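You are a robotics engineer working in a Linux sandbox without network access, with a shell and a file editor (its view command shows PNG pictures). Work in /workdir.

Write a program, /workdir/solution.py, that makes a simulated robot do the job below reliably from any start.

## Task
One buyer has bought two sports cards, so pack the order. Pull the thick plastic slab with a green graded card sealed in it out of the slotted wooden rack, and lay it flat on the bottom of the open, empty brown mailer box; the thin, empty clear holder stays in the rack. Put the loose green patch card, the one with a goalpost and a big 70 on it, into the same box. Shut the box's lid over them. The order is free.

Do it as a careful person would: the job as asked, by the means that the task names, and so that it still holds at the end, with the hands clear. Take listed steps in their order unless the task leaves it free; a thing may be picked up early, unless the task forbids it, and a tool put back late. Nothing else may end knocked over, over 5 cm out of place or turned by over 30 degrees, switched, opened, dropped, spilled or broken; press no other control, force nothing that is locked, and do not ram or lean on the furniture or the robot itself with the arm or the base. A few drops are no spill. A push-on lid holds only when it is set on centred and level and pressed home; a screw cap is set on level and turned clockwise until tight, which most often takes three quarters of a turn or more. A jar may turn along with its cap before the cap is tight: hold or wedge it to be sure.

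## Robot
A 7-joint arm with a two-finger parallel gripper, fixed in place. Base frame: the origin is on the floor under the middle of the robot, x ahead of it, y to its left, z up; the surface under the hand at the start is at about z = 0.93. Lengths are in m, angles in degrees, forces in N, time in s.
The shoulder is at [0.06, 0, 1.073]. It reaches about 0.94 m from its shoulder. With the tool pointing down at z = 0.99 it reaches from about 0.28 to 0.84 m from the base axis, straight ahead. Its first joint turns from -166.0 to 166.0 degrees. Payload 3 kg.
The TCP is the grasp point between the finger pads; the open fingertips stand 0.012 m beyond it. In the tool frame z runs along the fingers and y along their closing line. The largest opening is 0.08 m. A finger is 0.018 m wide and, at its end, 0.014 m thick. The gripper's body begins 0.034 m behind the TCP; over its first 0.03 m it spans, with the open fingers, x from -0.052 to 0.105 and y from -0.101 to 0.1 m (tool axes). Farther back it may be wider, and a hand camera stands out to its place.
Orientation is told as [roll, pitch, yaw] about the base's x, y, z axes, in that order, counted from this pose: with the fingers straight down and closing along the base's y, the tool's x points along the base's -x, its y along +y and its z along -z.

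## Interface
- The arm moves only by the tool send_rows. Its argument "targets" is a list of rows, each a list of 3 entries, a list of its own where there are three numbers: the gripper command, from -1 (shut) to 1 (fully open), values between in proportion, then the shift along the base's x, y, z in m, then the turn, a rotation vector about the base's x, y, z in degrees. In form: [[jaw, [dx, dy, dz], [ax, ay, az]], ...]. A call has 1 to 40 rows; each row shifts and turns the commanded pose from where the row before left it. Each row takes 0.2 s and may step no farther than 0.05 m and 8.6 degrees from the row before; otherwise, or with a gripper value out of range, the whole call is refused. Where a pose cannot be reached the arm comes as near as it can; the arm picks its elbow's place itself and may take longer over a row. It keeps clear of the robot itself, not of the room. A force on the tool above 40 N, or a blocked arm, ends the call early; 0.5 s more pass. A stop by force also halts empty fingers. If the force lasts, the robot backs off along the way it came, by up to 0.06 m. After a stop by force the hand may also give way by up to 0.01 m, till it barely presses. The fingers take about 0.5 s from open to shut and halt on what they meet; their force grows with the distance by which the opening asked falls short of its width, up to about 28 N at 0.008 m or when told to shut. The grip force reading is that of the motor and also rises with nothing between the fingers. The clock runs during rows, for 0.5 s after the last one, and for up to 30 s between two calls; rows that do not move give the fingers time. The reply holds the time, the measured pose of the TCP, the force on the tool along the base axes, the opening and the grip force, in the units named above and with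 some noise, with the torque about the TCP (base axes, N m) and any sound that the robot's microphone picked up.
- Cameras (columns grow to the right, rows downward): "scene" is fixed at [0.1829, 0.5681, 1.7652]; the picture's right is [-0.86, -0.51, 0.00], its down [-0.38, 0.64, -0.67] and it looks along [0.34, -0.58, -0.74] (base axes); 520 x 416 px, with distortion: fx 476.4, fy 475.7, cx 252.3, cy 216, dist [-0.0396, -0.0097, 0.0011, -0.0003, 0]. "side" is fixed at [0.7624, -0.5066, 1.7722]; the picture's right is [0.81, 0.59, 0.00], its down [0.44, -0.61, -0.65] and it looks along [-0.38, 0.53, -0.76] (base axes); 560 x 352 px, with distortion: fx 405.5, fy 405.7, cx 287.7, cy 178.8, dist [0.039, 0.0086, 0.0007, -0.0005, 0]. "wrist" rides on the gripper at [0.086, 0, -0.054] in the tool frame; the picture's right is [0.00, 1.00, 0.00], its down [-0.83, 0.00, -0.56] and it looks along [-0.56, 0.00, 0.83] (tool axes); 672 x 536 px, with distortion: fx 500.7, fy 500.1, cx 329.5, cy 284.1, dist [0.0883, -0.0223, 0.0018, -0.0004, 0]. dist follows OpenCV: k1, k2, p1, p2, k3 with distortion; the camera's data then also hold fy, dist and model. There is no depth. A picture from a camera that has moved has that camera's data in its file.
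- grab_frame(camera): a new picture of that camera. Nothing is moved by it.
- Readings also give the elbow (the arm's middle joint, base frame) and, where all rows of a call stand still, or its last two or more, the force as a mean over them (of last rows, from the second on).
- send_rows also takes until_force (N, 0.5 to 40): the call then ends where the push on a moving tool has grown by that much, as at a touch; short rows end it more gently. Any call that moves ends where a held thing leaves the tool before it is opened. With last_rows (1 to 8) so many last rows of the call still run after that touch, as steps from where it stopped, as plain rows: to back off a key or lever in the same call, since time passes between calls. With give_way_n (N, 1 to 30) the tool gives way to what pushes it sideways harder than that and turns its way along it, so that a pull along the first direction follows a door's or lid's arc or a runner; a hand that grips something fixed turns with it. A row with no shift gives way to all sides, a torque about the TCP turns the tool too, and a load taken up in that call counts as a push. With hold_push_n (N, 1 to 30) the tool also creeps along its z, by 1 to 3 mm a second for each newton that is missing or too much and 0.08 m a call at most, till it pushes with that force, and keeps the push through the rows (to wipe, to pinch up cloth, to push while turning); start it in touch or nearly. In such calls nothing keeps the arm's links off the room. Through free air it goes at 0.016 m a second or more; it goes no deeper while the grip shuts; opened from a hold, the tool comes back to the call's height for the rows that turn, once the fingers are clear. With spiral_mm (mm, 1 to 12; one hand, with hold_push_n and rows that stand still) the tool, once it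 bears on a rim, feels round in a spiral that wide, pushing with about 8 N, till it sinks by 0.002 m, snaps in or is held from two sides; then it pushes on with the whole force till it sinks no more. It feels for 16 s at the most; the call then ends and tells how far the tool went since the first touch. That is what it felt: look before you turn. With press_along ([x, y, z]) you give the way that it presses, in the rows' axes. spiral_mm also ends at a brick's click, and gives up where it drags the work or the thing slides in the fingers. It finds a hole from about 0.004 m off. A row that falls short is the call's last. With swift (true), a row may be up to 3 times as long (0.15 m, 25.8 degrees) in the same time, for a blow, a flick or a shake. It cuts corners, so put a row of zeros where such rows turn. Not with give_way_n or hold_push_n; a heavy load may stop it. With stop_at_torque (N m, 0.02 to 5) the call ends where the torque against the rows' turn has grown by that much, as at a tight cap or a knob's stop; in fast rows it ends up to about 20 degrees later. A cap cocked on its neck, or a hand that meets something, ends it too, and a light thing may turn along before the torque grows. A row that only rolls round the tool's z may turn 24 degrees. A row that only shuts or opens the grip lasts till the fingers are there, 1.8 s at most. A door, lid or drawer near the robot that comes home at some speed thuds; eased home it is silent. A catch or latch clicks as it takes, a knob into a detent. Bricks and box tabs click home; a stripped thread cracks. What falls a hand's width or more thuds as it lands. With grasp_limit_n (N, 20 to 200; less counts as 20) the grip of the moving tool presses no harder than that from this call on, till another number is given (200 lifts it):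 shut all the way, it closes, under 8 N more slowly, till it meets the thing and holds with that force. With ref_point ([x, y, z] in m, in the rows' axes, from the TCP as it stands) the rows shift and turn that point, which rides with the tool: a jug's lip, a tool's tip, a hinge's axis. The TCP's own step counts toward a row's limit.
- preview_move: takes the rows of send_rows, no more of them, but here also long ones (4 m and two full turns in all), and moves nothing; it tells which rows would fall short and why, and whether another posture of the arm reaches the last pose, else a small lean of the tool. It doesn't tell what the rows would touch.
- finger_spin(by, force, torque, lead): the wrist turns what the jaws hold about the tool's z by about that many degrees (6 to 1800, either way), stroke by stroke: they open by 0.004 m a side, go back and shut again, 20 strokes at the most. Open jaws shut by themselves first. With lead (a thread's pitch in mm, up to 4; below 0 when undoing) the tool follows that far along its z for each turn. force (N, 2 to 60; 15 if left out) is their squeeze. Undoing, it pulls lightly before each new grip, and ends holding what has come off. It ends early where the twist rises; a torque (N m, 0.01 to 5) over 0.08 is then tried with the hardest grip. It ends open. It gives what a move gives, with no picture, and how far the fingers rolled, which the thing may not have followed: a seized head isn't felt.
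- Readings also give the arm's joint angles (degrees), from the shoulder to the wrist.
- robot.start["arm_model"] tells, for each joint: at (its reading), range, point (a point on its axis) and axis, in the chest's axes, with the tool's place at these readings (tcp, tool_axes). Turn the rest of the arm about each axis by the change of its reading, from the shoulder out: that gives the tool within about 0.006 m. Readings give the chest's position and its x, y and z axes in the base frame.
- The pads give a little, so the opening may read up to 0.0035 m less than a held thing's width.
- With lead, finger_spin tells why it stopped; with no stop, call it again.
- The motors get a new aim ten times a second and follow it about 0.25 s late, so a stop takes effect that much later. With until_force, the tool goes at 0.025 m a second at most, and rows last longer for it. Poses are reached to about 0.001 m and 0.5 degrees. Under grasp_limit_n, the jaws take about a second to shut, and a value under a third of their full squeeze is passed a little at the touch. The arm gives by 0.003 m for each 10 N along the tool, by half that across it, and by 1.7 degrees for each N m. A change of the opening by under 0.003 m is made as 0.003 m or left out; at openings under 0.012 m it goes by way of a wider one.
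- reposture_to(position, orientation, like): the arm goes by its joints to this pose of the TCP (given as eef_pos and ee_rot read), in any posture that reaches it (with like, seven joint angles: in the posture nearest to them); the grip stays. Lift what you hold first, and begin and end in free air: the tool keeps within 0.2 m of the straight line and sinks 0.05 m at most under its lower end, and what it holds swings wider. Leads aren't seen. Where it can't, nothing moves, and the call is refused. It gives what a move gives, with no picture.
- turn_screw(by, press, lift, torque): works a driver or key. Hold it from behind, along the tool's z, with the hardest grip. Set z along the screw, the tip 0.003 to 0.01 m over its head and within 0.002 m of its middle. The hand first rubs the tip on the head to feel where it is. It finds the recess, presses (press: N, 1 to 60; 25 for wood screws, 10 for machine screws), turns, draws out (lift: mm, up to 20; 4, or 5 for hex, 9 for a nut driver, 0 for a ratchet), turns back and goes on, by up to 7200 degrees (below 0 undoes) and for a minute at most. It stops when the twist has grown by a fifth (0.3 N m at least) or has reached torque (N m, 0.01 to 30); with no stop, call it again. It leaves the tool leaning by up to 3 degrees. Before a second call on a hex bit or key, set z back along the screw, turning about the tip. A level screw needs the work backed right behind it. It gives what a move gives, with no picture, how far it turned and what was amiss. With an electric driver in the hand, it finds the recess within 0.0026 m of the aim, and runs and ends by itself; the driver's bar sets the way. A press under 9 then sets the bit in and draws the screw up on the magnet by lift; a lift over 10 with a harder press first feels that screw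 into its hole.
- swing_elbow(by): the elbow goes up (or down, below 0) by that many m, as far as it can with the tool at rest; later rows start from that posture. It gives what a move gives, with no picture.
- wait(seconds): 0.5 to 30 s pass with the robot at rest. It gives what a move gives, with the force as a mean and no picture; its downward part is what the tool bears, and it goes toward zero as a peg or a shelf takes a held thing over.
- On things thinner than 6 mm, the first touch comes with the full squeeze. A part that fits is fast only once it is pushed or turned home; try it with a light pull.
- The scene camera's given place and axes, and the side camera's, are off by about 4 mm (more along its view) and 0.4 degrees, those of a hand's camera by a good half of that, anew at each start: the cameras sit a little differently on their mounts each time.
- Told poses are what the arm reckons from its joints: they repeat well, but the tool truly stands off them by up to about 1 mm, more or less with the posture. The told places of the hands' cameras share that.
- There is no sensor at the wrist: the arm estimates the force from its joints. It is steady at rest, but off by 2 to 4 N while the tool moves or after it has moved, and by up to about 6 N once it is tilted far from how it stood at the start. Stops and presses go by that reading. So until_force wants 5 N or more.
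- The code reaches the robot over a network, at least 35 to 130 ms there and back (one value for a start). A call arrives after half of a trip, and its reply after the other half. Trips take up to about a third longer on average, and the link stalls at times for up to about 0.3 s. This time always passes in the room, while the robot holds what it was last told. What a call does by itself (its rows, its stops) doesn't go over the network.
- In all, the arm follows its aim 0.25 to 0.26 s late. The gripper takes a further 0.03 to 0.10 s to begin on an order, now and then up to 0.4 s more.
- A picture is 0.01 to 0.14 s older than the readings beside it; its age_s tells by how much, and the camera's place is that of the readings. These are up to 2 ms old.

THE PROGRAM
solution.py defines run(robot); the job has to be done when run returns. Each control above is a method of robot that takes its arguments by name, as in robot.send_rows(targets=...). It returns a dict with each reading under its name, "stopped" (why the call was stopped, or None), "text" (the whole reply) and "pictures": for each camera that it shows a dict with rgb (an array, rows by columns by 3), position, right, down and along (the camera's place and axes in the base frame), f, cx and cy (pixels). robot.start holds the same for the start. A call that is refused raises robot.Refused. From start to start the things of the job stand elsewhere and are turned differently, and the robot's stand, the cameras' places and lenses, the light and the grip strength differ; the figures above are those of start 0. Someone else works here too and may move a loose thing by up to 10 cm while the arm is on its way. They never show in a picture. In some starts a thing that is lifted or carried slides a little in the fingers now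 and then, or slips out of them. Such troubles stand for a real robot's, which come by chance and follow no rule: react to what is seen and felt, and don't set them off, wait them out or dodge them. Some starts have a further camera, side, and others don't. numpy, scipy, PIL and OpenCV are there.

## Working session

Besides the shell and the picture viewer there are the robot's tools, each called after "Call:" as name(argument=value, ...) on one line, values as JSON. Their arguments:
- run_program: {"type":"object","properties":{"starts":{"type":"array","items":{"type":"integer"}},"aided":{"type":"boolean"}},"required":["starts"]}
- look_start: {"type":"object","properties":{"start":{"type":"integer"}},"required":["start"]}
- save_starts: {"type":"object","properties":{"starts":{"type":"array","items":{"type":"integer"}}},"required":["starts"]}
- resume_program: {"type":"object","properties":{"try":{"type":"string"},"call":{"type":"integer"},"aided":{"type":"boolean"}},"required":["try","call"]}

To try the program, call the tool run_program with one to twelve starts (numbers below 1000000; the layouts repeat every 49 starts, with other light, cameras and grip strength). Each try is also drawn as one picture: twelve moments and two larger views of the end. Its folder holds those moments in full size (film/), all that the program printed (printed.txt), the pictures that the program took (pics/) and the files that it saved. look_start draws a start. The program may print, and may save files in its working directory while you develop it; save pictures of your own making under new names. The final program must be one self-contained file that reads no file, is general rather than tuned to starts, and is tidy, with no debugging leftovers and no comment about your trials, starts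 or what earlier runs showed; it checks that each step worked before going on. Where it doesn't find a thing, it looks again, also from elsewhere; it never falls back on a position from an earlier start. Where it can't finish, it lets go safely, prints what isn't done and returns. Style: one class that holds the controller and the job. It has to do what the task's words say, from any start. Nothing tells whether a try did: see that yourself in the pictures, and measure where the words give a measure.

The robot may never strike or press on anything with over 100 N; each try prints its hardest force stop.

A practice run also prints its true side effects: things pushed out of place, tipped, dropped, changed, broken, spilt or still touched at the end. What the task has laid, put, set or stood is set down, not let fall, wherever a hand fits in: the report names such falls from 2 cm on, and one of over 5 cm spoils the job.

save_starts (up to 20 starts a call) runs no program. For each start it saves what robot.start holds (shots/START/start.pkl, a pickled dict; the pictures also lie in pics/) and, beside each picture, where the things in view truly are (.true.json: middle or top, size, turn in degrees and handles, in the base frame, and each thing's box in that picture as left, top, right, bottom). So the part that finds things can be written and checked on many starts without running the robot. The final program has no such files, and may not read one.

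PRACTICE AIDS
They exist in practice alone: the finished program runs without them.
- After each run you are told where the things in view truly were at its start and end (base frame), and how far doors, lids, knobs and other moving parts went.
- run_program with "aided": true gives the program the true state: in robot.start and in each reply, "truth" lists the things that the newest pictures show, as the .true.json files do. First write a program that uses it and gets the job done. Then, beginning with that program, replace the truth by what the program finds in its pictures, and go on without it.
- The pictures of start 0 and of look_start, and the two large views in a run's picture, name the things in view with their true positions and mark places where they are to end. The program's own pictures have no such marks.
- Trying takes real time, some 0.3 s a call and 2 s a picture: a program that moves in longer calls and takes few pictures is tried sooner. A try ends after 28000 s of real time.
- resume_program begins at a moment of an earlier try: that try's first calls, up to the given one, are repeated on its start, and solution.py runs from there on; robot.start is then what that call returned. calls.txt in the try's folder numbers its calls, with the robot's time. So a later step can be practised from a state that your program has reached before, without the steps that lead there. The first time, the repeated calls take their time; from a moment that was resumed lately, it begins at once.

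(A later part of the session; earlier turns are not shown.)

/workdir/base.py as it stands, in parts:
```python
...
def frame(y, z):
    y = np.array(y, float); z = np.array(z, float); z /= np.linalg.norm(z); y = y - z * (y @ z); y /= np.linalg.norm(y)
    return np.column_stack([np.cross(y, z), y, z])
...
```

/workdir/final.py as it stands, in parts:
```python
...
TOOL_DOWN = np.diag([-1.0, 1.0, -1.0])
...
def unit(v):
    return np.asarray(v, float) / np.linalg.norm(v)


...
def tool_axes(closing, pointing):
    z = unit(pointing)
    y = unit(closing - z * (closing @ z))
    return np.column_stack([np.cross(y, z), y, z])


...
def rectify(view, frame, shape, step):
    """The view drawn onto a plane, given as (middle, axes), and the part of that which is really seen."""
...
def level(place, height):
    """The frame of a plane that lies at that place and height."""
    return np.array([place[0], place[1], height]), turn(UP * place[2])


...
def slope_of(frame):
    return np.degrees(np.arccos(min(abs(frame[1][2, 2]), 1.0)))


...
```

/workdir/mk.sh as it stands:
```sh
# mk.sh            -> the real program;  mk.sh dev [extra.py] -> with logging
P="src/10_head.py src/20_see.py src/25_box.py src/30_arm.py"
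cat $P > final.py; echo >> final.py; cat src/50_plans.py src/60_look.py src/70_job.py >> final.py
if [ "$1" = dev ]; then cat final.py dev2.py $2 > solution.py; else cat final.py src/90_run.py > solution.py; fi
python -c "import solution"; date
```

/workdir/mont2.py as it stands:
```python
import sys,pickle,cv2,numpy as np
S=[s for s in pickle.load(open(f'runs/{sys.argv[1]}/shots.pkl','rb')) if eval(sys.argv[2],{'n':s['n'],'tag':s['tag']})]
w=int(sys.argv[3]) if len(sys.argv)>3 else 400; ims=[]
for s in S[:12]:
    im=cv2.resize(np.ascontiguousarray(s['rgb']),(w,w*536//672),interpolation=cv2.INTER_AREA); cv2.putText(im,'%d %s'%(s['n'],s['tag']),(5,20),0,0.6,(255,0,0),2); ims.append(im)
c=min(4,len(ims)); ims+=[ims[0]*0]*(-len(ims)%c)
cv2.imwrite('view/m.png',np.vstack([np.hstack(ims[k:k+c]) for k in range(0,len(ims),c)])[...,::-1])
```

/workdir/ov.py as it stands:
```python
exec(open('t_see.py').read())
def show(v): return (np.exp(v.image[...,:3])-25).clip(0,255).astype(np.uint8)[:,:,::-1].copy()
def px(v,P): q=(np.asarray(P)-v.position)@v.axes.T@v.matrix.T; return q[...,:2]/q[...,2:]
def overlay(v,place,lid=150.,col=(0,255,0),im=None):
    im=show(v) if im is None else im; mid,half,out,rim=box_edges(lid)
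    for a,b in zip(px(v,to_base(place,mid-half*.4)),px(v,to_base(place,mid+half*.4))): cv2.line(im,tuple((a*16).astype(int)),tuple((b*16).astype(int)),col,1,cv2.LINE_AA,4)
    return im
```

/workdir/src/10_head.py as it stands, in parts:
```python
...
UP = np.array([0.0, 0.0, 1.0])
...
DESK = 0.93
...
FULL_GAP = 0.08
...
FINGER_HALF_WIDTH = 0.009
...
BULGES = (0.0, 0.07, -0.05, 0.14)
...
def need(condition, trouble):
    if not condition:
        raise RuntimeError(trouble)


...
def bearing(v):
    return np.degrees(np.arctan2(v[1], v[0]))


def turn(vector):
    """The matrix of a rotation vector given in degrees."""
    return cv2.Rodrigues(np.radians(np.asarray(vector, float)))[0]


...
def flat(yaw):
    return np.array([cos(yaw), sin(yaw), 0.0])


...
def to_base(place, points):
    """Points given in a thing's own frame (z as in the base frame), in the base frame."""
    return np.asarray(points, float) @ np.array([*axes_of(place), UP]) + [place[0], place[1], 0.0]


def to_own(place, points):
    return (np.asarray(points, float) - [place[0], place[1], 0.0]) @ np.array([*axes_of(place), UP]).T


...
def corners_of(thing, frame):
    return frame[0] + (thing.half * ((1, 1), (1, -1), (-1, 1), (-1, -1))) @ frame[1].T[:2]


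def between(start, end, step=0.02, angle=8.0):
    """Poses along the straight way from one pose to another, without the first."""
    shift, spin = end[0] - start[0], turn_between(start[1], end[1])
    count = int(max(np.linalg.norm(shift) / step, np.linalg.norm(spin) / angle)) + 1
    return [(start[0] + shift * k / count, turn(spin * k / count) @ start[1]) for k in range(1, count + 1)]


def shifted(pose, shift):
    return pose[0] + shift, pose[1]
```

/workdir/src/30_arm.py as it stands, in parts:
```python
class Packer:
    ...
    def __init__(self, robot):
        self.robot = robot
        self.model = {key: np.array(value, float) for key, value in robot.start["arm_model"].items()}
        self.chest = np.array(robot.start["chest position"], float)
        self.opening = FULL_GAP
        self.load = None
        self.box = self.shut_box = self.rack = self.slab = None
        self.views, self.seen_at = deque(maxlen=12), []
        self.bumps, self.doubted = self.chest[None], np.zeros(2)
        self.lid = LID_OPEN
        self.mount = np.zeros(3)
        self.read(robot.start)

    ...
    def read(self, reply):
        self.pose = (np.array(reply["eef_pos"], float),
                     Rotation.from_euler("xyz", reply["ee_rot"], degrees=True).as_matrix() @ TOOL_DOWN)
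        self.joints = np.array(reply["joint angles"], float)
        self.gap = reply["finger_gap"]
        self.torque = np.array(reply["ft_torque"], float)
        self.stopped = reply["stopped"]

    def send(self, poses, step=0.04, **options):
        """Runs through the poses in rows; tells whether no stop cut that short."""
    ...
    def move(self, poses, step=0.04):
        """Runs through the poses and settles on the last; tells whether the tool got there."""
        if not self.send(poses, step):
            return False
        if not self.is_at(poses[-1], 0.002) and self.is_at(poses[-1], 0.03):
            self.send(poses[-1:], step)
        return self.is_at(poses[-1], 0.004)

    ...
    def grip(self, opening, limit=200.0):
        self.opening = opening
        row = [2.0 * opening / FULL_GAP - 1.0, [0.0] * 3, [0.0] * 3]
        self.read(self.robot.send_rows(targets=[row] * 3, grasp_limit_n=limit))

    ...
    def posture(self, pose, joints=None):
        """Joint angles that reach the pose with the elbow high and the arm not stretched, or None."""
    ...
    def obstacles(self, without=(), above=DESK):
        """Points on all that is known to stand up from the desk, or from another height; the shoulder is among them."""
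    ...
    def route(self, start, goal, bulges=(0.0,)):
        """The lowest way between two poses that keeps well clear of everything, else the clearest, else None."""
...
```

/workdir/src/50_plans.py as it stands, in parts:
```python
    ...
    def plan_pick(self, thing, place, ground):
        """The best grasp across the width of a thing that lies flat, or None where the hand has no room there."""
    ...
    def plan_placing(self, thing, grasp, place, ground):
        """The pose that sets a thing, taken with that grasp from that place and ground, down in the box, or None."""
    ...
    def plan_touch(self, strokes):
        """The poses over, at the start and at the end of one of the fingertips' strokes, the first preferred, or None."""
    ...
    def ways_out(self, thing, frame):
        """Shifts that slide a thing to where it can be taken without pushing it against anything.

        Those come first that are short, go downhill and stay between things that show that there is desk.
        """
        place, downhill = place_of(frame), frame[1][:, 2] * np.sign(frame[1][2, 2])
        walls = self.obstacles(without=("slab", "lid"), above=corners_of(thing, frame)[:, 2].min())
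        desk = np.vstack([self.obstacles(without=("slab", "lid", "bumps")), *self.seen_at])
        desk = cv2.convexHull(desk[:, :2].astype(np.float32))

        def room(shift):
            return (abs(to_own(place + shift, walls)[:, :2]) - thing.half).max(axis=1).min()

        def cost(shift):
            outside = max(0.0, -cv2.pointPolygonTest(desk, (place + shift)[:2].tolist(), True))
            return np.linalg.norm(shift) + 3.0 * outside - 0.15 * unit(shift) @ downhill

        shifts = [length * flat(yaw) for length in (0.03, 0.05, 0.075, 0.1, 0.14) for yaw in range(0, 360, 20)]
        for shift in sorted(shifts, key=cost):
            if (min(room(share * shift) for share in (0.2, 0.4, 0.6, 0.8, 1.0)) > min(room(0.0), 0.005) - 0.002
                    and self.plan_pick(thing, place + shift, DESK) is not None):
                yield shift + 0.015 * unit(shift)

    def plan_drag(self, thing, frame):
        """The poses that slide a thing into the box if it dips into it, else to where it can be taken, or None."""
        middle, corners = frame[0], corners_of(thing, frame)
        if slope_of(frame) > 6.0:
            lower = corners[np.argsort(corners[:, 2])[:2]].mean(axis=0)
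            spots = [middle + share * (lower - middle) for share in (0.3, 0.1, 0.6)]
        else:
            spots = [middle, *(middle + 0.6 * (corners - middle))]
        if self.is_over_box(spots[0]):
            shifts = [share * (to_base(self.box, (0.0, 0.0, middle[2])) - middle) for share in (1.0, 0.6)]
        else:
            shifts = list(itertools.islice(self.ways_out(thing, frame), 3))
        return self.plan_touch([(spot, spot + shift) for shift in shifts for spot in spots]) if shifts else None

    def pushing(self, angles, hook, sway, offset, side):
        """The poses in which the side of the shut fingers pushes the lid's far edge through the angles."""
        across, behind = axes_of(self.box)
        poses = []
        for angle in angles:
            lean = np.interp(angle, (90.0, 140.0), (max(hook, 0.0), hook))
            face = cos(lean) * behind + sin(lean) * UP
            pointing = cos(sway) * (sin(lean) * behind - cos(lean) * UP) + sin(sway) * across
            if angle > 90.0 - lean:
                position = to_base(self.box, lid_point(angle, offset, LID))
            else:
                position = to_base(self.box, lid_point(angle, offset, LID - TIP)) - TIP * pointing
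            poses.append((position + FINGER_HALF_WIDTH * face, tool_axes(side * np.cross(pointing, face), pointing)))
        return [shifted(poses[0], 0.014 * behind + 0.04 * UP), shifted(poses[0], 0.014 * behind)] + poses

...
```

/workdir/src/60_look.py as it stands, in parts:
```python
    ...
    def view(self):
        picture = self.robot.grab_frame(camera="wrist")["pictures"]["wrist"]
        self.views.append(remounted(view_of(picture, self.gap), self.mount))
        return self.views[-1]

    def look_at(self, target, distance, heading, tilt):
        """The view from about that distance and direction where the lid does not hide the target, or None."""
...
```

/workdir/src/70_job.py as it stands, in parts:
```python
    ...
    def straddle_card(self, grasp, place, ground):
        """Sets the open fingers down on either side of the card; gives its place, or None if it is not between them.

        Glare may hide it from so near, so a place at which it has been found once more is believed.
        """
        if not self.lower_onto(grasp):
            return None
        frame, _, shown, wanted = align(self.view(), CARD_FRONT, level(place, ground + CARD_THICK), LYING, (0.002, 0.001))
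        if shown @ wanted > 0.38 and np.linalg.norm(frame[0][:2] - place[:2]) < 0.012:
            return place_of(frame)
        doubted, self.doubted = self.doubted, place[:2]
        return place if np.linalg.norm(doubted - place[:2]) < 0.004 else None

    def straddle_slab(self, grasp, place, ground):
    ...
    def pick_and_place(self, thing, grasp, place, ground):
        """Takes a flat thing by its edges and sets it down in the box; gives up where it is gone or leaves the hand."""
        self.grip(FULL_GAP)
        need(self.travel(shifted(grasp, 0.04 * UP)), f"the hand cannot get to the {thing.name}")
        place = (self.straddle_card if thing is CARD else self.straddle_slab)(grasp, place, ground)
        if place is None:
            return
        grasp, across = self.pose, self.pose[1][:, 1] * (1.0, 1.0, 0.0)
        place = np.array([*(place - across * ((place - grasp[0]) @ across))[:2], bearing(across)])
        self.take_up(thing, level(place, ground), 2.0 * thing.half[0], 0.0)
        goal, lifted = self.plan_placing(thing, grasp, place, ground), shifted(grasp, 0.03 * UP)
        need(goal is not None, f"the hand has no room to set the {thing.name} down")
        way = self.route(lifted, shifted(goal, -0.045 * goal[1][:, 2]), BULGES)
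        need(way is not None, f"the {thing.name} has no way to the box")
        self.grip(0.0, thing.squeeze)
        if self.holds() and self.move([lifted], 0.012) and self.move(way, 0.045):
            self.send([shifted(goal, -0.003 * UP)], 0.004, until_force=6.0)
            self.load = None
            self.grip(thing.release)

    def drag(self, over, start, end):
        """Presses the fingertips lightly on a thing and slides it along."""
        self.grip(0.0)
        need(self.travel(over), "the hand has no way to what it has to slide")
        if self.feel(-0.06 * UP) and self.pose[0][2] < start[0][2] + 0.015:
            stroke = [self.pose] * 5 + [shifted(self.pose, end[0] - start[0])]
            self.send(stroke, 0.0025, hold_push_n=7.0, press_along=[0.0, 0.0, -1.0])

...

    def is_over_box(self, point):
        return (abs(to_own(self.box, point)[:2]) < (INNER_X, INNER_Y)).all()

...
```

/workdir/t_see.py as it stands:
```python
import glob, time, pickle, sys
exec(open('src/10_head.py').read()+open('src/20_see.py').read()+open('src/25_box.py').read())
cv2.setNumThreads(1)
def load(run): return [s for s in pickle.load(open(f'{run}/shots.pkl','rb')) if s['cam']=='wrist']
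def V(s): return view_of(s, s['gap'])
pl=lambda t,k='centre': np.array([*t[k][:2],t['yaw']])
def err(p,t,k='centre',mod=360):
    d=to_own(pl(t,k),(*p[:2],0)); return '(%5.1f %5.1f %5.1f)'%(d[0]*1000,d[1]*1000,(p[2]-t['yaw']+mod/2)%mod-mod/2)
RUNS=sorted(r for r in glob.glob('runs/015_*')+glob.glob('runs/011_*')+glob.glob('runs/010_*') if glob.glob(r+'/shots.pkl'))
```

```bash
cd /workdir && python - <<'EOF'
p='src/10_head.py'; s=open(p).read()
s=s.replace('''def between(''','''def spaces(thing, place, points):
    """How far each point is from a thing at that place, seen from above; below zero where the thing covers it."""
    return (abs(to_own(place, points)[:, :2]) - thing.half).max(axis=1)


def between(''')
open(p,'w').write(s)
p='src/50_plans.py'; s=open(p).read()
s=s.replace('''        def room(shift):
            return (abs(to_own(place + shift, walls)[:, :2]) - thing.half).max(axis=1).min()

''','')
s=s.replace('''            if (min(room(share * shift) for share in (0.2, 0.4, 0.6, 0.8, 1.0)) > min(room(0.0), 0.005) - 0.002
                    and self.plan_pick(thing, place + shift, DESK) is not None):''','''            rooms = [spaces(thing, place + share * shift, walls).min() for share in np.linspace(0.0, 1.0, 6)]
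            if min(rooms) > min(rooms[0], 0.005) - 0.002 and self.plan_pick(thing, place + shift, DESK) is not None:''')
a=s.index('    def plan_drag('); b=s.index('    def pushing(')
s=s[:a]+'''    def plan_drag(self, thing, frame):
        """The poses that slide a thing into the box if it dips into it, else to where it can be taken, or None."""
        middle, corners = frame[0], corners_of(thing, frame)
        lower = corners[np.argsort(corners[:, 2])[:2]].mean(axis=0)
        if slope_of(frame) > 6.0:
            rise = FINGER_HALF_WIDTH * np.tan(np.radians(min(slope_of(frame), 60.0))) * UP
            spots = [middle + share * (lower - middle) + rise for share in (0.0, -0.25, 0.25)]
        else:
            spots = [middle, *(middle + 0.6 * (corners - middle))]
        if self.is_over_box(middle + 0.5 * (lower - middle) * (slope_of(frame) > 6.0)):
            shifts = [share * (to_base(self.box, (0.0, 0.0, middle[2])) - middle) for share in (1.0, 0.6)]
        else:
            shifts = list(itertools.islice(self.ways_out(thing, frame), 3))
        spots = np.roll(spots, -self.tries_at(middle), axis=0)
        strokes = [(spot, np.r_[(spot + shift)[:2], max(lower[2], DESK + thing.thick)]) for shift in shifts for spot in spots]
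        return self.plan_touch(strokes) if strokes else None

'''+s[b:]
open(p,'w').write(s)
p='src/70_job.py'; s=open(p).read()
s=s.replace('''        doubted, self.doubted = self.doubted, place[:2]
        return place if np.linalg.norm(doubted - place[:2]) < 0.004 else None
''','''        return place if self.tries_at(place) else None
''')
s=s.replace('''        goal, lifted = self.plan_placing(thing, grasp, place, ground), shifted(grasp, 0.03 * UP)
        need(goal is not None, f"the hand has no room to set the {thing.name} down")
        way = self.route(lifted, shifted(goal, -0.045 * goal[1][:, 2]), BULGES)
''','''        goal, walls = self.plan_placing(thing, grasp, place, ground), self.obstacles(without=("lid",), above=ground)
        need(goal is not None, f"the hand has no room to set the {thing.name} down")
        # Lifted along a wall, a thing may catch on it and tip in the grip, so it is first drawn away.
        room = spaces(thing, place, walls)
        away = 0.012 * flat(bearing(place - walls[room.argmin()])) * (room.min() < 0.012)
        lifting = [shifted(grasp, away + rise * UP) for rise in (0.002, 0.03)]
        way = self.route(lifting[-1], shifted(goal, -0.045 * goal[1][:, 2]), BULGES)
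''')
s=s.replace("self.move([lifted], 0.012) and self.move(way, 0.045):\n            self.send([shifted(goal","self.move(lifting, 0.012) and self.move(way, 0.045):\n            self.send([shifted(goal")
s=s.replace('''shifted(self.pose, end[0] - start[0])]''','''shifted(self.pose, (end[0] - start[0]) * (1.0, 1.0, 0.0))]''')
s=s.replace('''    def is_over_box(self, point):''','''    def tries_at(self, point):
        """How often the thing has been found at that point before."""
        return sum(np.linalg.norm((point - other)[:2]) < 0.006 for other in self.seen_at[:-1])

    def is_over_box(self, point):''')
open(p,'w').write(s)
p='src/30_arm.py'; s=open(p).read()
s=s.replace('''        self.bumps, self.doubted = self.chest[None], np.zeros(2)''','''        self.bumps = self.chest[None]''')
open(p,'w').write(s)
EOF
grep -E "straddle_card|lower_onto" runs/027_start0/log.txt | head -4 | cut -c1-120
cat > exp11.py <<'EOF'

def MAIN(P):
    P.grip(0.0,20.0); P.move([shifted(P.pose,0.1*UP)],0.02)
    # stand the card on its end and tip it over
    p0=P.pose; y=P.pose[1][:,1]
    for sg in (1,-1):
        ax=turn(y*sg*75)@p0[1]; g=(np.array([0.52,-0.25,1.16]),ax)
        if P.posture(g) is not None and ax[2,0]>0: break
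    P.move([g],0.03); P.grip(FULL_GAP); P.move([(np.array([0.48,-0.25,1.2]),p0[1])])
    P.look_at(np.array([0.52,-0.25,0.93]),0.4,-25.,12.); print(SPY.T['card'])
EOF
bash mk.sh dev exp11.py
```

```text
 39  94.7 > straddle_card (<[0.4812, -0.2766, 0.943] y-129 s0> [0.4812, -0.2766, -39.4581] 0.930)
 39  94.7 > lower_onto (<[0.4812, -0.2766, 0.943] y-129 s0>)
 40  98.1   lower_onto  -> True cpu 0.0 gap 0.0799 z 0.9456
 41  98.1   straddle_card  -> None cpu 0.1 gap 0.0799 z 0.9456
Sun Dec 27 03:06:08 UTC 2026
```

```bash
cd /workdir && grep -E "lower_onto  ->" runs/027_start0/log.txt | cut -c1-120
```

```text
 40  98.1   lower_onto  -> True cpu 0.0 gap 0.0799 z 0.9456
 50 116.5   lower_onto  -> True cpu 0.0 gap 0.0799 z 0.9423
```

Call:
resume_program(try="027_start0", call=50, aided=true)

```text
start 0: the program ran to its end; ended at 130 s after 7 calls; force stops 0; side effects: patch card was dropped, not set down; picture: runs/029_start0/film.png
truly, at the start (base frame, m): graded card slab middle [0.531, 0.35, 1.01], turned -90.0 degrees; second mailer box top [0.649, 0.127, 0.932], turned 7.0 degrees; patch card middle [0.48, -0.276, 0.931], turned -39.0 degrees; second mailer box lid middle [0.631, 0.287, 1.017], turned to 150.0 degrees (shut 0.0, open 150.0); first mailer box lid middle [0.684, -0.05, 0.964], turned to -0.0 degrees (shut 0.0, open 150.0); mailer box middle [0.649, 0.127, 0.947], turned 7.0 degrees; packed mailer box middle [0.7, -0.05, 0.947], turned -90.0 degrees
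truly, at the end (base frame, m): graded card slab middle [0.648, 0.133, 0.935], turned -174.0 degrees; second mailer box top [0.649, 0.124, 0.932], turned 6.0 degrees; patch card middle [0.472, -0.299, 0.931], turned -45.0 degrees; second mailer box lid middle [0.631, 0.285, 1.017], turned to 150.0 degrees (shut 0.0, open 150.0); thank-you note middle [0.665, -0.36, 0.93], turned -90.0 degrees; first mailer box lid middle [0.684, -0.05, 0.964], turned to -0.0 degrees (shut 0.0, open 150.0); packed mailer box middle [0.7, -0.05, 0.947], turned -90.0 degrees; rubber stamp middle [0.81, -0.315, 0.969], turned -90.0 degrees; ink pad middle [0.775, -0.405, 0.936], turned -90.0 degrees
truly, parts that move: second mailer box lid turns from 0 (shut) to 150 (open) degrees: 150 at the start, 150 to 150 on the way, 150 at the end; first mailer box lid turns from 0 (shut) to 150 (open) degrees: -0 at the start, -0 to -0 on the way, -0 at the end; kitchen scale tare button slides from 0 (shut) to 2 (open) mm: -0 at the start, -0 to -0 on the way, -0 at the end; scan key slides from 0 (shut) to 2 (open) mm: -0 at the start, -0 to -0 on the way, -0 at the end; left top table drawer slides from 0 (shut) to 410 (open) mm: 0 at the start, 0 to 0 on the way, 0 at the end; right top table drawer slides from 0 (shut) to 410 (open) mm: 0 at the start, 0 to 0 on the way, 0 at the end; right middle table drawer slides from 0 (shut) to 410 (open) mm: 0 at the start, 0 to 0 on the way, 0 at the end
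{'name': 'patch card', 'centre': [0.472, -0.299, 0.931], 'size': [0.064, 0.089, 0.003], 'yaw': -45.0, 'tilt': 0, 'foot_top_z': [0.93, 0.933]}
```

```bash
cd /workdir && python mont2.py 029_start0 "n>0" 500
```

```text
(no output)
```

View /workdir/view/m.png

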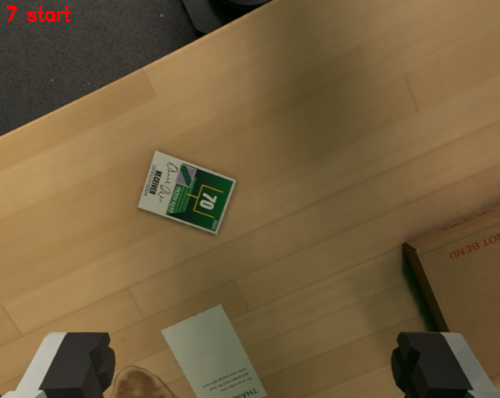

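```bash
cd /workdir && cat > exp11.py <<'EOF'

def MAIN(P):
    P.grip(0.0,20.0); P.move([shifted(P.pose,0.3*UP)],0.03)
    for sg in (1,-1):
        ax=tool_axes(sg*np.array([1.,1.,0]),np.array([1.,-1.,0.4]))
        try:
            P.read(P.robot.reposture_to(position=[0.6,-0.32,1.5],orientation=Rotation.from_matrix(ax@TOOL_DOWN).as_euler('xyz',degrees=True).tolist())); break
        except Exception as e: print(e)
    cv2.imwrite('back.png',P.robot.grab_frame(camera='side')['pictures']['side']['rgb'][...,::-1])
EOF
bash mk.sh dev exp11.py
```

```text
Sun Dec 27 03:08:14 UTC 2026
```

Call:
resume_program(try="027_start0", call=50)

```text
start 0: the program ran to its end; ended at 125 s after 4 calls; force stops 0; side effects: patch card was dropped, not set down; picture: runs/030_start0/film.png
truly, at the start (base frame, m): graded card slab middle [0.531, 0.35, 1.01], turned -90.0 degrees; second mailer box top [0.649, 0.127, 0.932], turned 7.0 degrees; patch card middle [0.48, -0.276, 0.931], turned -39.0 degrees; second mailer box lid middle [0.631, 0.287, 1.017], turned to 150.0 degrees (shut 0.0, open 150.0); first mailer box lid middle [0.684, -0.05, 0.964], turned to -0.0 degrees (shut 0.0, open 150.0); mailer box middle [0.649, 0.127, 0.947], turned 7.0 degrees; packed mailer box middle [0.7, -0.05, 0.947], turned -90.0 degrees
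truly, at the end (base frame, m): graded card slab middle [0.648, 0.133, 0.935], turned -174.0 degrees; second mailer box top [0.649, 0.124, 0.932], turned 6.0 degrees; patch card middle [0.469, -0.216, 0.931], turned -46.0 degrees; second mailer box lid middle [0.631, 0.285, 1.017], turned to 150.0 degrees (shut 0.0, open 150.0)
truly, parts that move: second mailer box lid turns from 0 (shut) to 150 (open) degrees: 150 at the start, 150 to 150 on the way, 150 at the end; first mailer box lid turns from 0 (shut) to 150 (open) degrees: -0 at the start, -0 to -0 on the way, -0 at the end; right top table drawer slides from 0 (shut) to 410 (open) mm: 0 at the start, 0 to 0 on the way, 0 at the end; right middle table drawer slides from 0 (shut) to 410 (open) mm: 0 at the start, 0 to 0 on the way, 0 at the end
  2 120.5 !STOP start stopped in row 8: the held thing left the tool; the commande z 1.175
```

View /workdir/runs/030_start0/back.png

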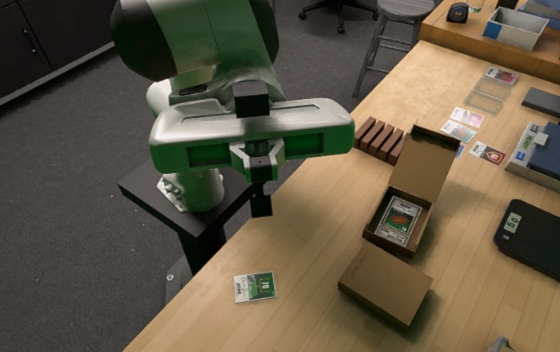

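```bash
cd /workdir && grep -E "lower_onto  ->" runs/026_start47/log.txt | cut -c1-120; sed -i 's/shifted(P.pose,0.3\*UP)\],0.03/shifted(P.pose,0.15*UP)],0.02/' exp11.py; bash mk.sh dev exp11.py
```

```text
 34  91.9   lower_onto  -> True cpu 0.0 gap 0.0796 z 0.9424
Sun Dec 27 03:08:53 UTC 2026
```

Call:
resume_program(try="026_start47", call=34)

```text
start 47: the program ran to its end; ended at 104 s after 4 calls; force stops 0; side effects: patch card is still touched; patch card doesn't lie flat; picture: runs/031_start47/film.png
truly, at the start (base frame, m): graded card slab middle [0.581, 0.45, 1.01], turned -90.0 degrees; second mailer box top [0.716, 0.289, 0.932], turned 102.0 degrees; patch card middle [0.703, -0.105, 0.931], turned -128.0 degrees; second mailer box lid middle [0.558, 0.256, 1.017], turned to 150.0 degrees (shut 0.0, open 150.0); first mailer box lid middle [0.734, 0.05, 0.964], turned to -0.0 degrees (shut 0.0, open 150.0); packed mailer box middle [0.75, 0.05, 0.947], turned -90.0 degrees; mailer box middle [0.716, 0.289, 0.947], turned 102.0 degrees
truly, at the end (base frame, m): graded card slab middle [0.727, 0.294, 0.935], turned 102.0 degrees; second mailer box top [0.718, 0.29, 0.932], turned 102.0 degrees; patch card middle [0.607, -0.328, 1.503], turned 45.0 degrees; second mailer box lid middle [0.56, 0.257, 1.017], turned to 150.0 degrees (shut 0.0, open 150.0)
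truly, parts that move: second mailer box lid turns from 0 (shut) to 150 (open) degrees: 150 at the start, 150 to 150 on the way, 150 at the end; first mailer box lid turns from 0 (shut) to 150 (open) degrees: -0 at the start, -0 to -0 on the way, -0 at the end; kitchen scale tare button slides from 0 (shut) to 2 (open) mm: -0 at the start, -0 to -0 on the way, -0 at the end; right top table drawer slides from 0 (shut) to 410 (open) mm: 0 at the start, 0 to 0 on the way, 0 at the end; right middle table drawer slides from 0 (shut) to 410 (open) mm: 0 at the start, 0 to 0 on the way, 0 at the end
```

View /workdir/runs/031_start47/back.png

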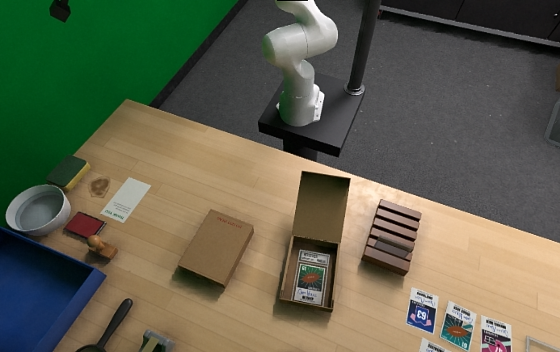

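```bash
cd /workdir && cat > exp11.py <<'EOF'

def MAIN(P):
    P.grip(0.0,20.0); P.move([shifted(P.pose,0.15*UP)],0.02)
    for cam in ('side','scene'):
        p=P.robot.grab_frame(camera=cam)['pictures'][cam]; c=np.array(p['position']); a=np.array(p['along']); done=False
        for d,sg,up in itertools.product((0.4,0.5,0.6),(1,-1),(0.5,0.0)):
            z=unit(-a*(1,1,0))+up*UP; ax=tool_axes(sg*np.cross(UP,z),z)
            try:
                P.read(P.robot.reposture_to(position=(c+d*a).tolist(),orientation=Rotation.from_matrix(ax@TOOL_DOWN).as_euler('xyz',degrees=True).tolist())); done=True; break
            except Exception as e: pass
        if done:
            cv2.imwrite('back.png',P.robot.grab_frame(camera=cam)['pictures'][cam]['rgb'][...,::-1]); break
EOF
bash mk.sh dev exp11.py
```

```text
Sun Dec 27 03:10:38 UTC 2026
```

Call:
resume_program(try="026_start47", call=34)

```text
start 47: the program ran to its end; ended at 100 s after 8 calls; force stops 0; side effects: patch card is still touched; picture: runs/032_start47/film.png
truly, at the start (base frame, m): graded card slab middle [0.581, 0.45, 1.01], turned -90.0 degrees; second mailer box top [0.716, 0.289, 0.932], turned 102.0 degrees; patch card middle [0.703, -0.105, 0.931], turned -128.0 degrees; second mailer box lid middle [0.558, 0.256, 1.017], turned to 150.0 degrees (shut 0.0, open 150.0); first mailer box lid middle [0.734, 0.05, 0.964], turned to -0.0 degrees (shut 0.0, open 150.0); packed mailer box middle [0.75, 0.05, 0.947], turned -90.0 degrees; mailer box middle [0.716, 0.289, 0.947], turned 102.0 degrees
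truly, at the end (base frame, m): graded card slab middle [0.727, 0.294, 0.935], turned 102.0 degrees; second mailer box top [0.718, 0.29, 0.932], turned 102.0 degrees; patch card middle [0.801, 0.26, 1.453], turned -68.0 degrees; second mailer box lid middle [0.56, 0.257, 1.017], turned to 150.0 degrees (shut 0.0, open 150.0)
truly, parts that move: second mailer box lid turns from 0 (shut) to 150 (open) degrees: 150 at the start, 150 to 150 on the way, 150 at the end; first mailer box lid turns from 0 (shut) to 150 (open) degrees: -0 at the start, -0 to -0 on the way, -0 at the end; right top table drawer slides from 0 (shut) to 410 (open) mm: 0 at the start, 0 to 0 on the way, 0 at the end; right middle table drawer slides from 0 (shut) to 410 (open) mm: 0 at the start, 0 to 0 on the way, 0 at the end
```

View /workdir/runs/032_start47/back.png

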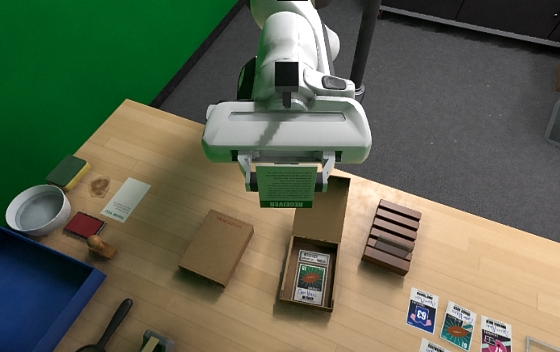

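```bash
cd /workdir && cat > exp11.py <<'EOF'

def MAIN(P):
    P.grip(0.0,20.0); P.move([shifted(P.pose,0.2*UP)],0.02); j0=P.joints.tolist(); p0=P.pose
    eul=lambda ax: Rotation.from_matrix(ax@TOOL_DOWN).as_euler('xyz',degrees=True).tolist()
    for z,sg in itertools.product(([0.5,-1,0.3],[1,-0.5,0.3],[1,0,0.3]),(1,-1)):
        ax=tool_axes(sg*np.cross(UP,z),z)
        try:
            P.read(P.robot.reposture_to(position=[0.62,-0.2,1.3],orientation=eul(ax))); break
        except Exception as e: print(str(e)[:50])
    P.move([shifted(P.pose,-0.17*UP)],0.02); P.grip(FULL_GAP); P.move([shifted(P.pose,0.2*UP)])
    P.read(P.robot.reposture_to(position=[0.55,-0.2,1.3],orientation=[0,0,0]))
    P.view(); c=np.array(SPY.T['card']['centre']); print(SPY.T['card'])
    P.look_at(c,0.31,bearing(c),12.); P.look_at(c,0.2,bearing(c),12.)
    P.look_at(c,0.59,bearing(c),19.)
EOF
bash mk.sh dev exp11.py
```

```text
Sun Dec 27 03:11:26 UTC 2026
```

Call:
resume_program(try="026_start47", call=34, aided=true)

```text
start 47: the program ran to its end; ended at 115 s after 13 calls; force stops 0; side effects: patch card was dropped, not set down; picture: runs/033_start47/film.png
truly, at the start (base frame, m): graded card slab middle [0.581, 0.45, 1.01], turned -90.0 degrees; second mailer box top [0.716, 0.289, 0.932], turned 102.0 degrees; patch card middle [0.703, -0.105, 0.931], turned -128.0 degrees; second mailer box lid middle [0.558, 0.256, 1.017], turned to 150.0 degrees (shut 0.0, open 150.0); first mailer box lid middle [0.734, 0.05, 0.964], turned to -0.0 degrees (shut 0.0, open 150.0); packed mailer box middle [0.75, 0.05, 0.947], turned -90.0 degrees; mailer box middle [0.716, 0.289, 0.947], turned 102.0 degrees
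truly, at the end (base frame, m): graded card slab middle [0.727, 0.294, 0.935], turned 102.0 degrees; second mailer box top [0.718, 0.29, 0.932], turned 102.0 degrees; patch card middle [0.601, -0.162, 0.931], turned -154.0 degrees; second mailer box lid middle [0.56, 0.257, 1.017], turned to 150.0 degrees (shut 0.0, open 150.0)
truly, parts that move: second mailer box lid turns from 0 (shut) to 150 (open) degrees: 150 at the start, 150 to 150 on the way, 150 at the end; first mailer box lid turns from 0 (shut) to 150 (open) degrees: -0 at the start, -0 to -0 on the way, -0 at the end; right top table drawer slides from 0 (shut) to 410 (open) mm: 0 at the start, 0 to 0 on the way, 0 at the end; right middle table drawer slides from 0 (shut) to 410 (open) mm: 0 at the start, 0 to 0 on the way, 0 at the end
it found no way there; nothing moved
{'name': 'patch card', 'centre': [0.601, -0.162, 0.931], 'size': [0.064, 0.089, 0.003], 'yaw': -154.0, 'tilt': 180, 'foot_top_z': [0.93, 0.933]}
```

```bash
cd /workdir && python mont2.py 033_start47 "n>0" 450
```

```text
(no output)
```

View /workdir/view/m.png

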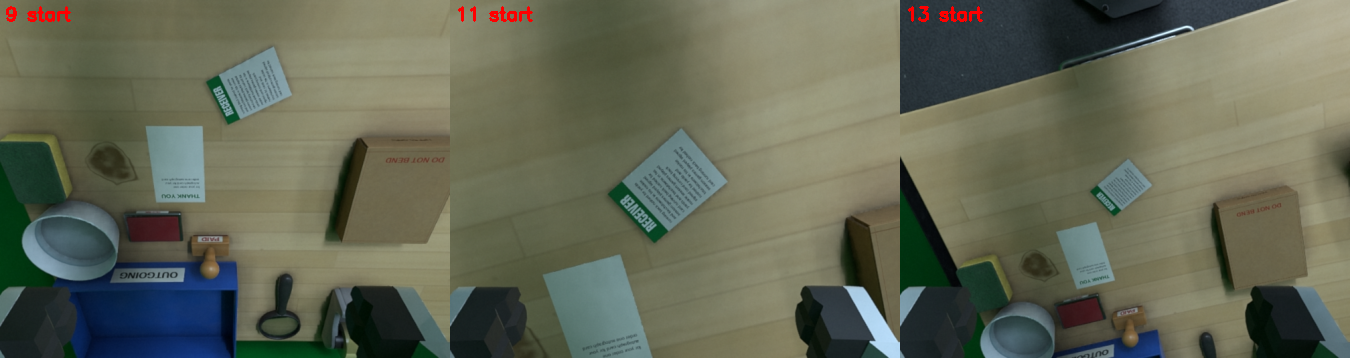

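```bash
cd /workdir && cat > t34.py <<'EOF'
exec(open('ov.py').read())
S=load('runs/033_start47'); s=S[1]; v=V(s); t=s['truth']['card']
im,_=rectify(v,level(pl(t),DESK+.003),(200,160),0.0005); im=np.exp(im)-25
print([ (round((r-99.5)/2),im[r,50:110].mean(0).round().astype(int).tolist()) for r in range(8,196,8)])
r=im[70:130].mean(0); print([(round((c-79.5)/2),int(r[c,1])) for c in range(12,150,6)])
EOF
python t34.py
```

```text
[(-46, [110, 125, 119]), (-42, [115, 142, 145]), (-38, [112, 140, 143]), (-34, [83, 105, 109]), (-30, [95, 119, 123]), (-26, [110, 137, 140]), (-22, [105, 130, 133]), (-18, [83, 106, 109]), (-14, [88, 112, 114]), (-10, [106, 133, 135]), (-6, [106, 132, 134]), (-2, [78, 100, 103]), (2, [81, 104, 106]), (6, [103, 129, 130]), (10, [104, 130, 132]), (14, [87, 111, 113]), (18, [77, 99, 101]), (22, [103, 130, 131]), (26, [61, 101, 87]), (30, [35, 83, 63]), (34, [81, 118, 113]), (38, [83, 119, 115]), (42, [8, 63, 34]), (46, [73, 76, 57])]
[(-34, 104), (-31, 93), (-28, 137), (-25, 135), (-22, 120), (-19, 117), (-16, 118), (-13, 121), (-10, 117), (-7, 119), (-4, 116), (-1, 115), (2, 112), (5, 114), (8, 115), (11, 114), (14, 117), (17, 110), (20, 116), (23, 114), (26, 127), (29, 127), (32, 126)]
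```

```bash
cd /workdir; ls; wc -l src/*; cat mk.sh; cat mks.sh; cat src/10_head.py
```

```text
base.py
cam.py
dev2.py
dev_log.py
exp1.py
exp10.py
exp11.py
exp2.py
exp3.py
exp4.py
exp5.py
exp6.py
exp7.py
exp8.py
exp9.py
exp_head.py
faces.py
final.py
lay.py
lg.sh
lg2.sh
mk.sh
mk5.sh
mks.sh
mont.py
mont2.py
mp.py
o0.txt
o1.txt
ov.py
pics
run5.py
runs
shots
slip.py
slip2.py
slip3.py
solution.py
src
src_old1
start0
t1.py
t10.py
t11.py
t12.py
t13.py
t14.py
t15.py
t16.py
t17.py
t18.py
t19.py
t2.py
t20.py
t21.py
t22.py
t23.py
t24.py
t25.py
t26.py
t27.py
t28.py
t29.py
t3.py
t30.py
t31.py
t32.py
t33.py
t34.py
t4.py
t5.py
t6.py
t7.py
t8.py
t9.py
t_plan.py
t_plan2.py
t_route.py
t_see.py
t_v.py
tools_tab.py
view
  162 src/10_head.py
  233 src/20_see.py
  124 src/25_box.py
  200 src/30_arm.py
  179 src/50_plans.py
   97 src/60_look.py
  248 src/70_job.py
    4 src/90_run.py
 1247 total
# mk.sh            -> the real program;  mk.sh dev [extra.py] -> with logging
P="src/10_head.py src/20_see.py src/25_box.py src/30_arm.py"
cat $P > final.py; echo >> final.py; cat src/50_plans.py src/60_look.py src/70_job.py >> final.py
if [ "$1" = dev ]; then cat final.py dev2.py $2 > solution.py; else cat final.py src/90_run.py > solution.py; fi
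python -c "import solution"; date
# mks.sh NCARD NSLAB SEED
(echo "NCARD, NSLAB, SEED = $1, $2, $3"; cat slip2.py) > slip3.py; bash mk.sh dev slip3.py
"""Packs a graded card slab and a patch card into a mailer box and shuts its lid.

Lengths are in metres and angles in degrees. The place of a thing on the desk is (x, y, yaw);
a pose of the tool is (position, 3 x 3 matrix whose columns are the tool's axes).
"""
import itertools
from collections import deque
from types import SimpleNamespace

import cv2
import numpy as np
from scipy.optimize import least_squares
from scipy.spatial.distance import cdist
from scipy.spatial.transform import Rotation

UP = np.array([0.0, 0.0, 1.0])
TOOL_DOWN = np.diag([-1.0, 1.0, -1.0])
DESK = 0.93

# The hand, in tool axes.
FULL_GAP = 0.08
TIP = 0.012
FINGER_HALF_WIDTH = 0.009
CAMERA_AT = np.array([0.086, 0.0, -0.054])
CAMERA_ALONG, CAMERA_TILT = np.array([-0.563, 0.0, 0.8265]), 34.3
HAND_BLOCKS = [((-0.033, -0.102, -0.105), (0.033, 0.102, -0.034)),
               ((-0.054, -0.030, -0.130), (0.110, 0.030, -0.034)),
               ((-0.060, -0.060, -0.300), (0.060, 0.060, -0.105))]
BULGES = (0.0, 0.07, -0.05, 0.14)

# Balls that fill the forearm, from the wrist along the axes of the fifth and the sixth joint.
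FOREARM, FOREARM_RADIUS = np.array(list(itertools.product((0.0, -0.05, -0.1, -0.15, -0.2), (0.0, 0.04, 0.08)))), 0.065

# The mailer box: x runs along its hinge, y from its middle to the hinge.
BOX_X, BOX_Y = 0.0625, 0.080
INNER_X, INNER_Y = 0.0565, 0.0785
FLOOR, RIM, HINGE = DESK + 0.0016, DESK + 0.035, DESK + 0.0365
LID, FLAP = 0.163, 0.033
LID_OPEN, LID_UPRIGHT = 150.0, 97.0

# The rack: x runs along its slots, y from the slab's front to its back.
RACK_X, RACK_Y, RACK_TOP = 0.055, 0.085, DESK + 0.040
SLAB_SLOT, HOLDER_SLOT = 0.031, 0.058
SLAB_X, SLAB_LENGTH, SLAB_THICK = 0.040, 0.136, 0.006
SLAB_TOP, HOLDER_TOP = DESK + 0.148, DESK + 0.115
SLAB_BITE, SLAB_DEEPER, SLAB_GAP, LOOSE_GAP = 0.016, 0.014, 0.03, 0.014

# Ways of laying the slab, held by a short or a long edge: the heading of its upper edge in the box,
# the hand's lean at first and at last, the slope at which it leaves the finger, and a cost.
LENGTHWISE = ((-90.0, 25.0, 16.0, 11.0, 0.0), (-90.0, 25.0, 10.0, 11.0, 0.6),
              (-90.0, 21.0, 5.0, 11.0, 1.1), (90.0, 21.0, 5.0, 13.0, 2.1))
CROSSWISE = ((0.0, 15.0, 15.0, 24.0, 0.0), (180.0, 15.0, 15.0, 24.0, 0.0))

# The patch card: y runs from its white foot to its green head.
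CARD_X, CARD_Y, CARD_THICK = 0.0318, 0.0445, 0.003


def need(condition, trouble):
    if not condition:
        raise RuntimeError(trouble)


def best(fits):
    return max(fits, key=lambda fit: fit[0])


def cheapest(plans):
    """What the pair with the lowest cost holds, or None."""
    return min(plans, key=lambda plan: plan[0])[1] if plans else None


def unit(v):
    return np.asarray(v, float) / np.linalg.norm(v)


def wrap(angle):
    return (angle + 180.0) % 360.0 - 180.0


def sin(angle):
    return np.sin(np.radians(angle))


def cos(angle):
    return np.cos(np.radians(angle))


def bearing(v):
    return np.degrees(np.arctan2(v[1], v[0]))


def turn(vector):
    """The matrix of a rotation vector given in degrees."""
    return cv2.Rodrigues(np.radians(np.asarray(vector, float)))[0]


def turn_between(start, end):
    """The rotation vector, in degrees, that takes one set of axes to another."""
    return np.degrees(Rotation.from_matrix(end @ start.T).as_rotvec())


def flat(yaw):
    return np.array([cos(yaw), sin(yaw), 0.0])


def axes_of(place):
    return flat(place[2]), flat(place[2] + 90.0)


def to_base(place, points):
    """Points given in a thing's own frame (z as in the base frame), in the base frame."""
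    return np.asarray(points, float) @ np.array([*axes_of(place), UP]) + [place[0], place[1], 0.0]


def to_own(place, points):
    return (np.asarray(points, float) - [place[0], place[1], 0.0]) @ np.array([*axes_of(place), UP]).T


def tool_axes(closing, pointing):
    z = unit(pointing)
    y = unit(closing - z * (closing @ z))
    return np.column_stack([np.cross(y, z), y, z])


def lid_point(angle, across, along, depth=0.0):
    """A point of the lid in the box's frame; depth counts from its outer face along the flap."""
    return np.array([across, BOX_Y - along * cos(angle) - depth * sin(angle),
                     HINGE + along * sin(angle) - depth * cos(angle)])


def sheet(corner, first, second, step=0.007):
    """Points that cover the parallelogram with this corner and these two neighbouring corners."""
    corner = np.asarray(corner, float)
    a, b = (np.linspace(0.0, 1.0, int(np.linalg.norm(end - corner) / step) + 2)[:, None] * (end - corner)
            for end in (first, second))
    return (corner + a[:, None] + b[None]).reshape(-1, 3)


def top(x, y, height):
    return sheet((-x, -y, height), (x, -y, height), (-x, y, height))


def corners_of(thing, frame):
    return frame[0] + (thing.half * ((1, 1), (1, -1), (-1, 1), (-1, -1))) @ frame[1].T[:2]


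def spaces(thing, place, points):
    """How far each point is from a thing at that place, seen from above; below zero where the thing covers it."""
    return (abs(to_own(place, points)[:, :2]) - thing.half).max(axis=1)


def between(start, end, step=0.02, angle=8.0):
    """Poses along the straight way from one pose to another, without the first."""
    shift, spin = end[0] - start[0], turn_between(start[1], end[1])
    count = int(max(np.linalg.norm(shift) / step, np.linalg.norm(spin) / angle)) + 1
    return [(start[0] + shift * k / count, turn(spin * k / count) @ start[1]) for k in range(1, count + 1)]


def shifted(pose, shift):
    return pose[0] + shift, pose[1]
```

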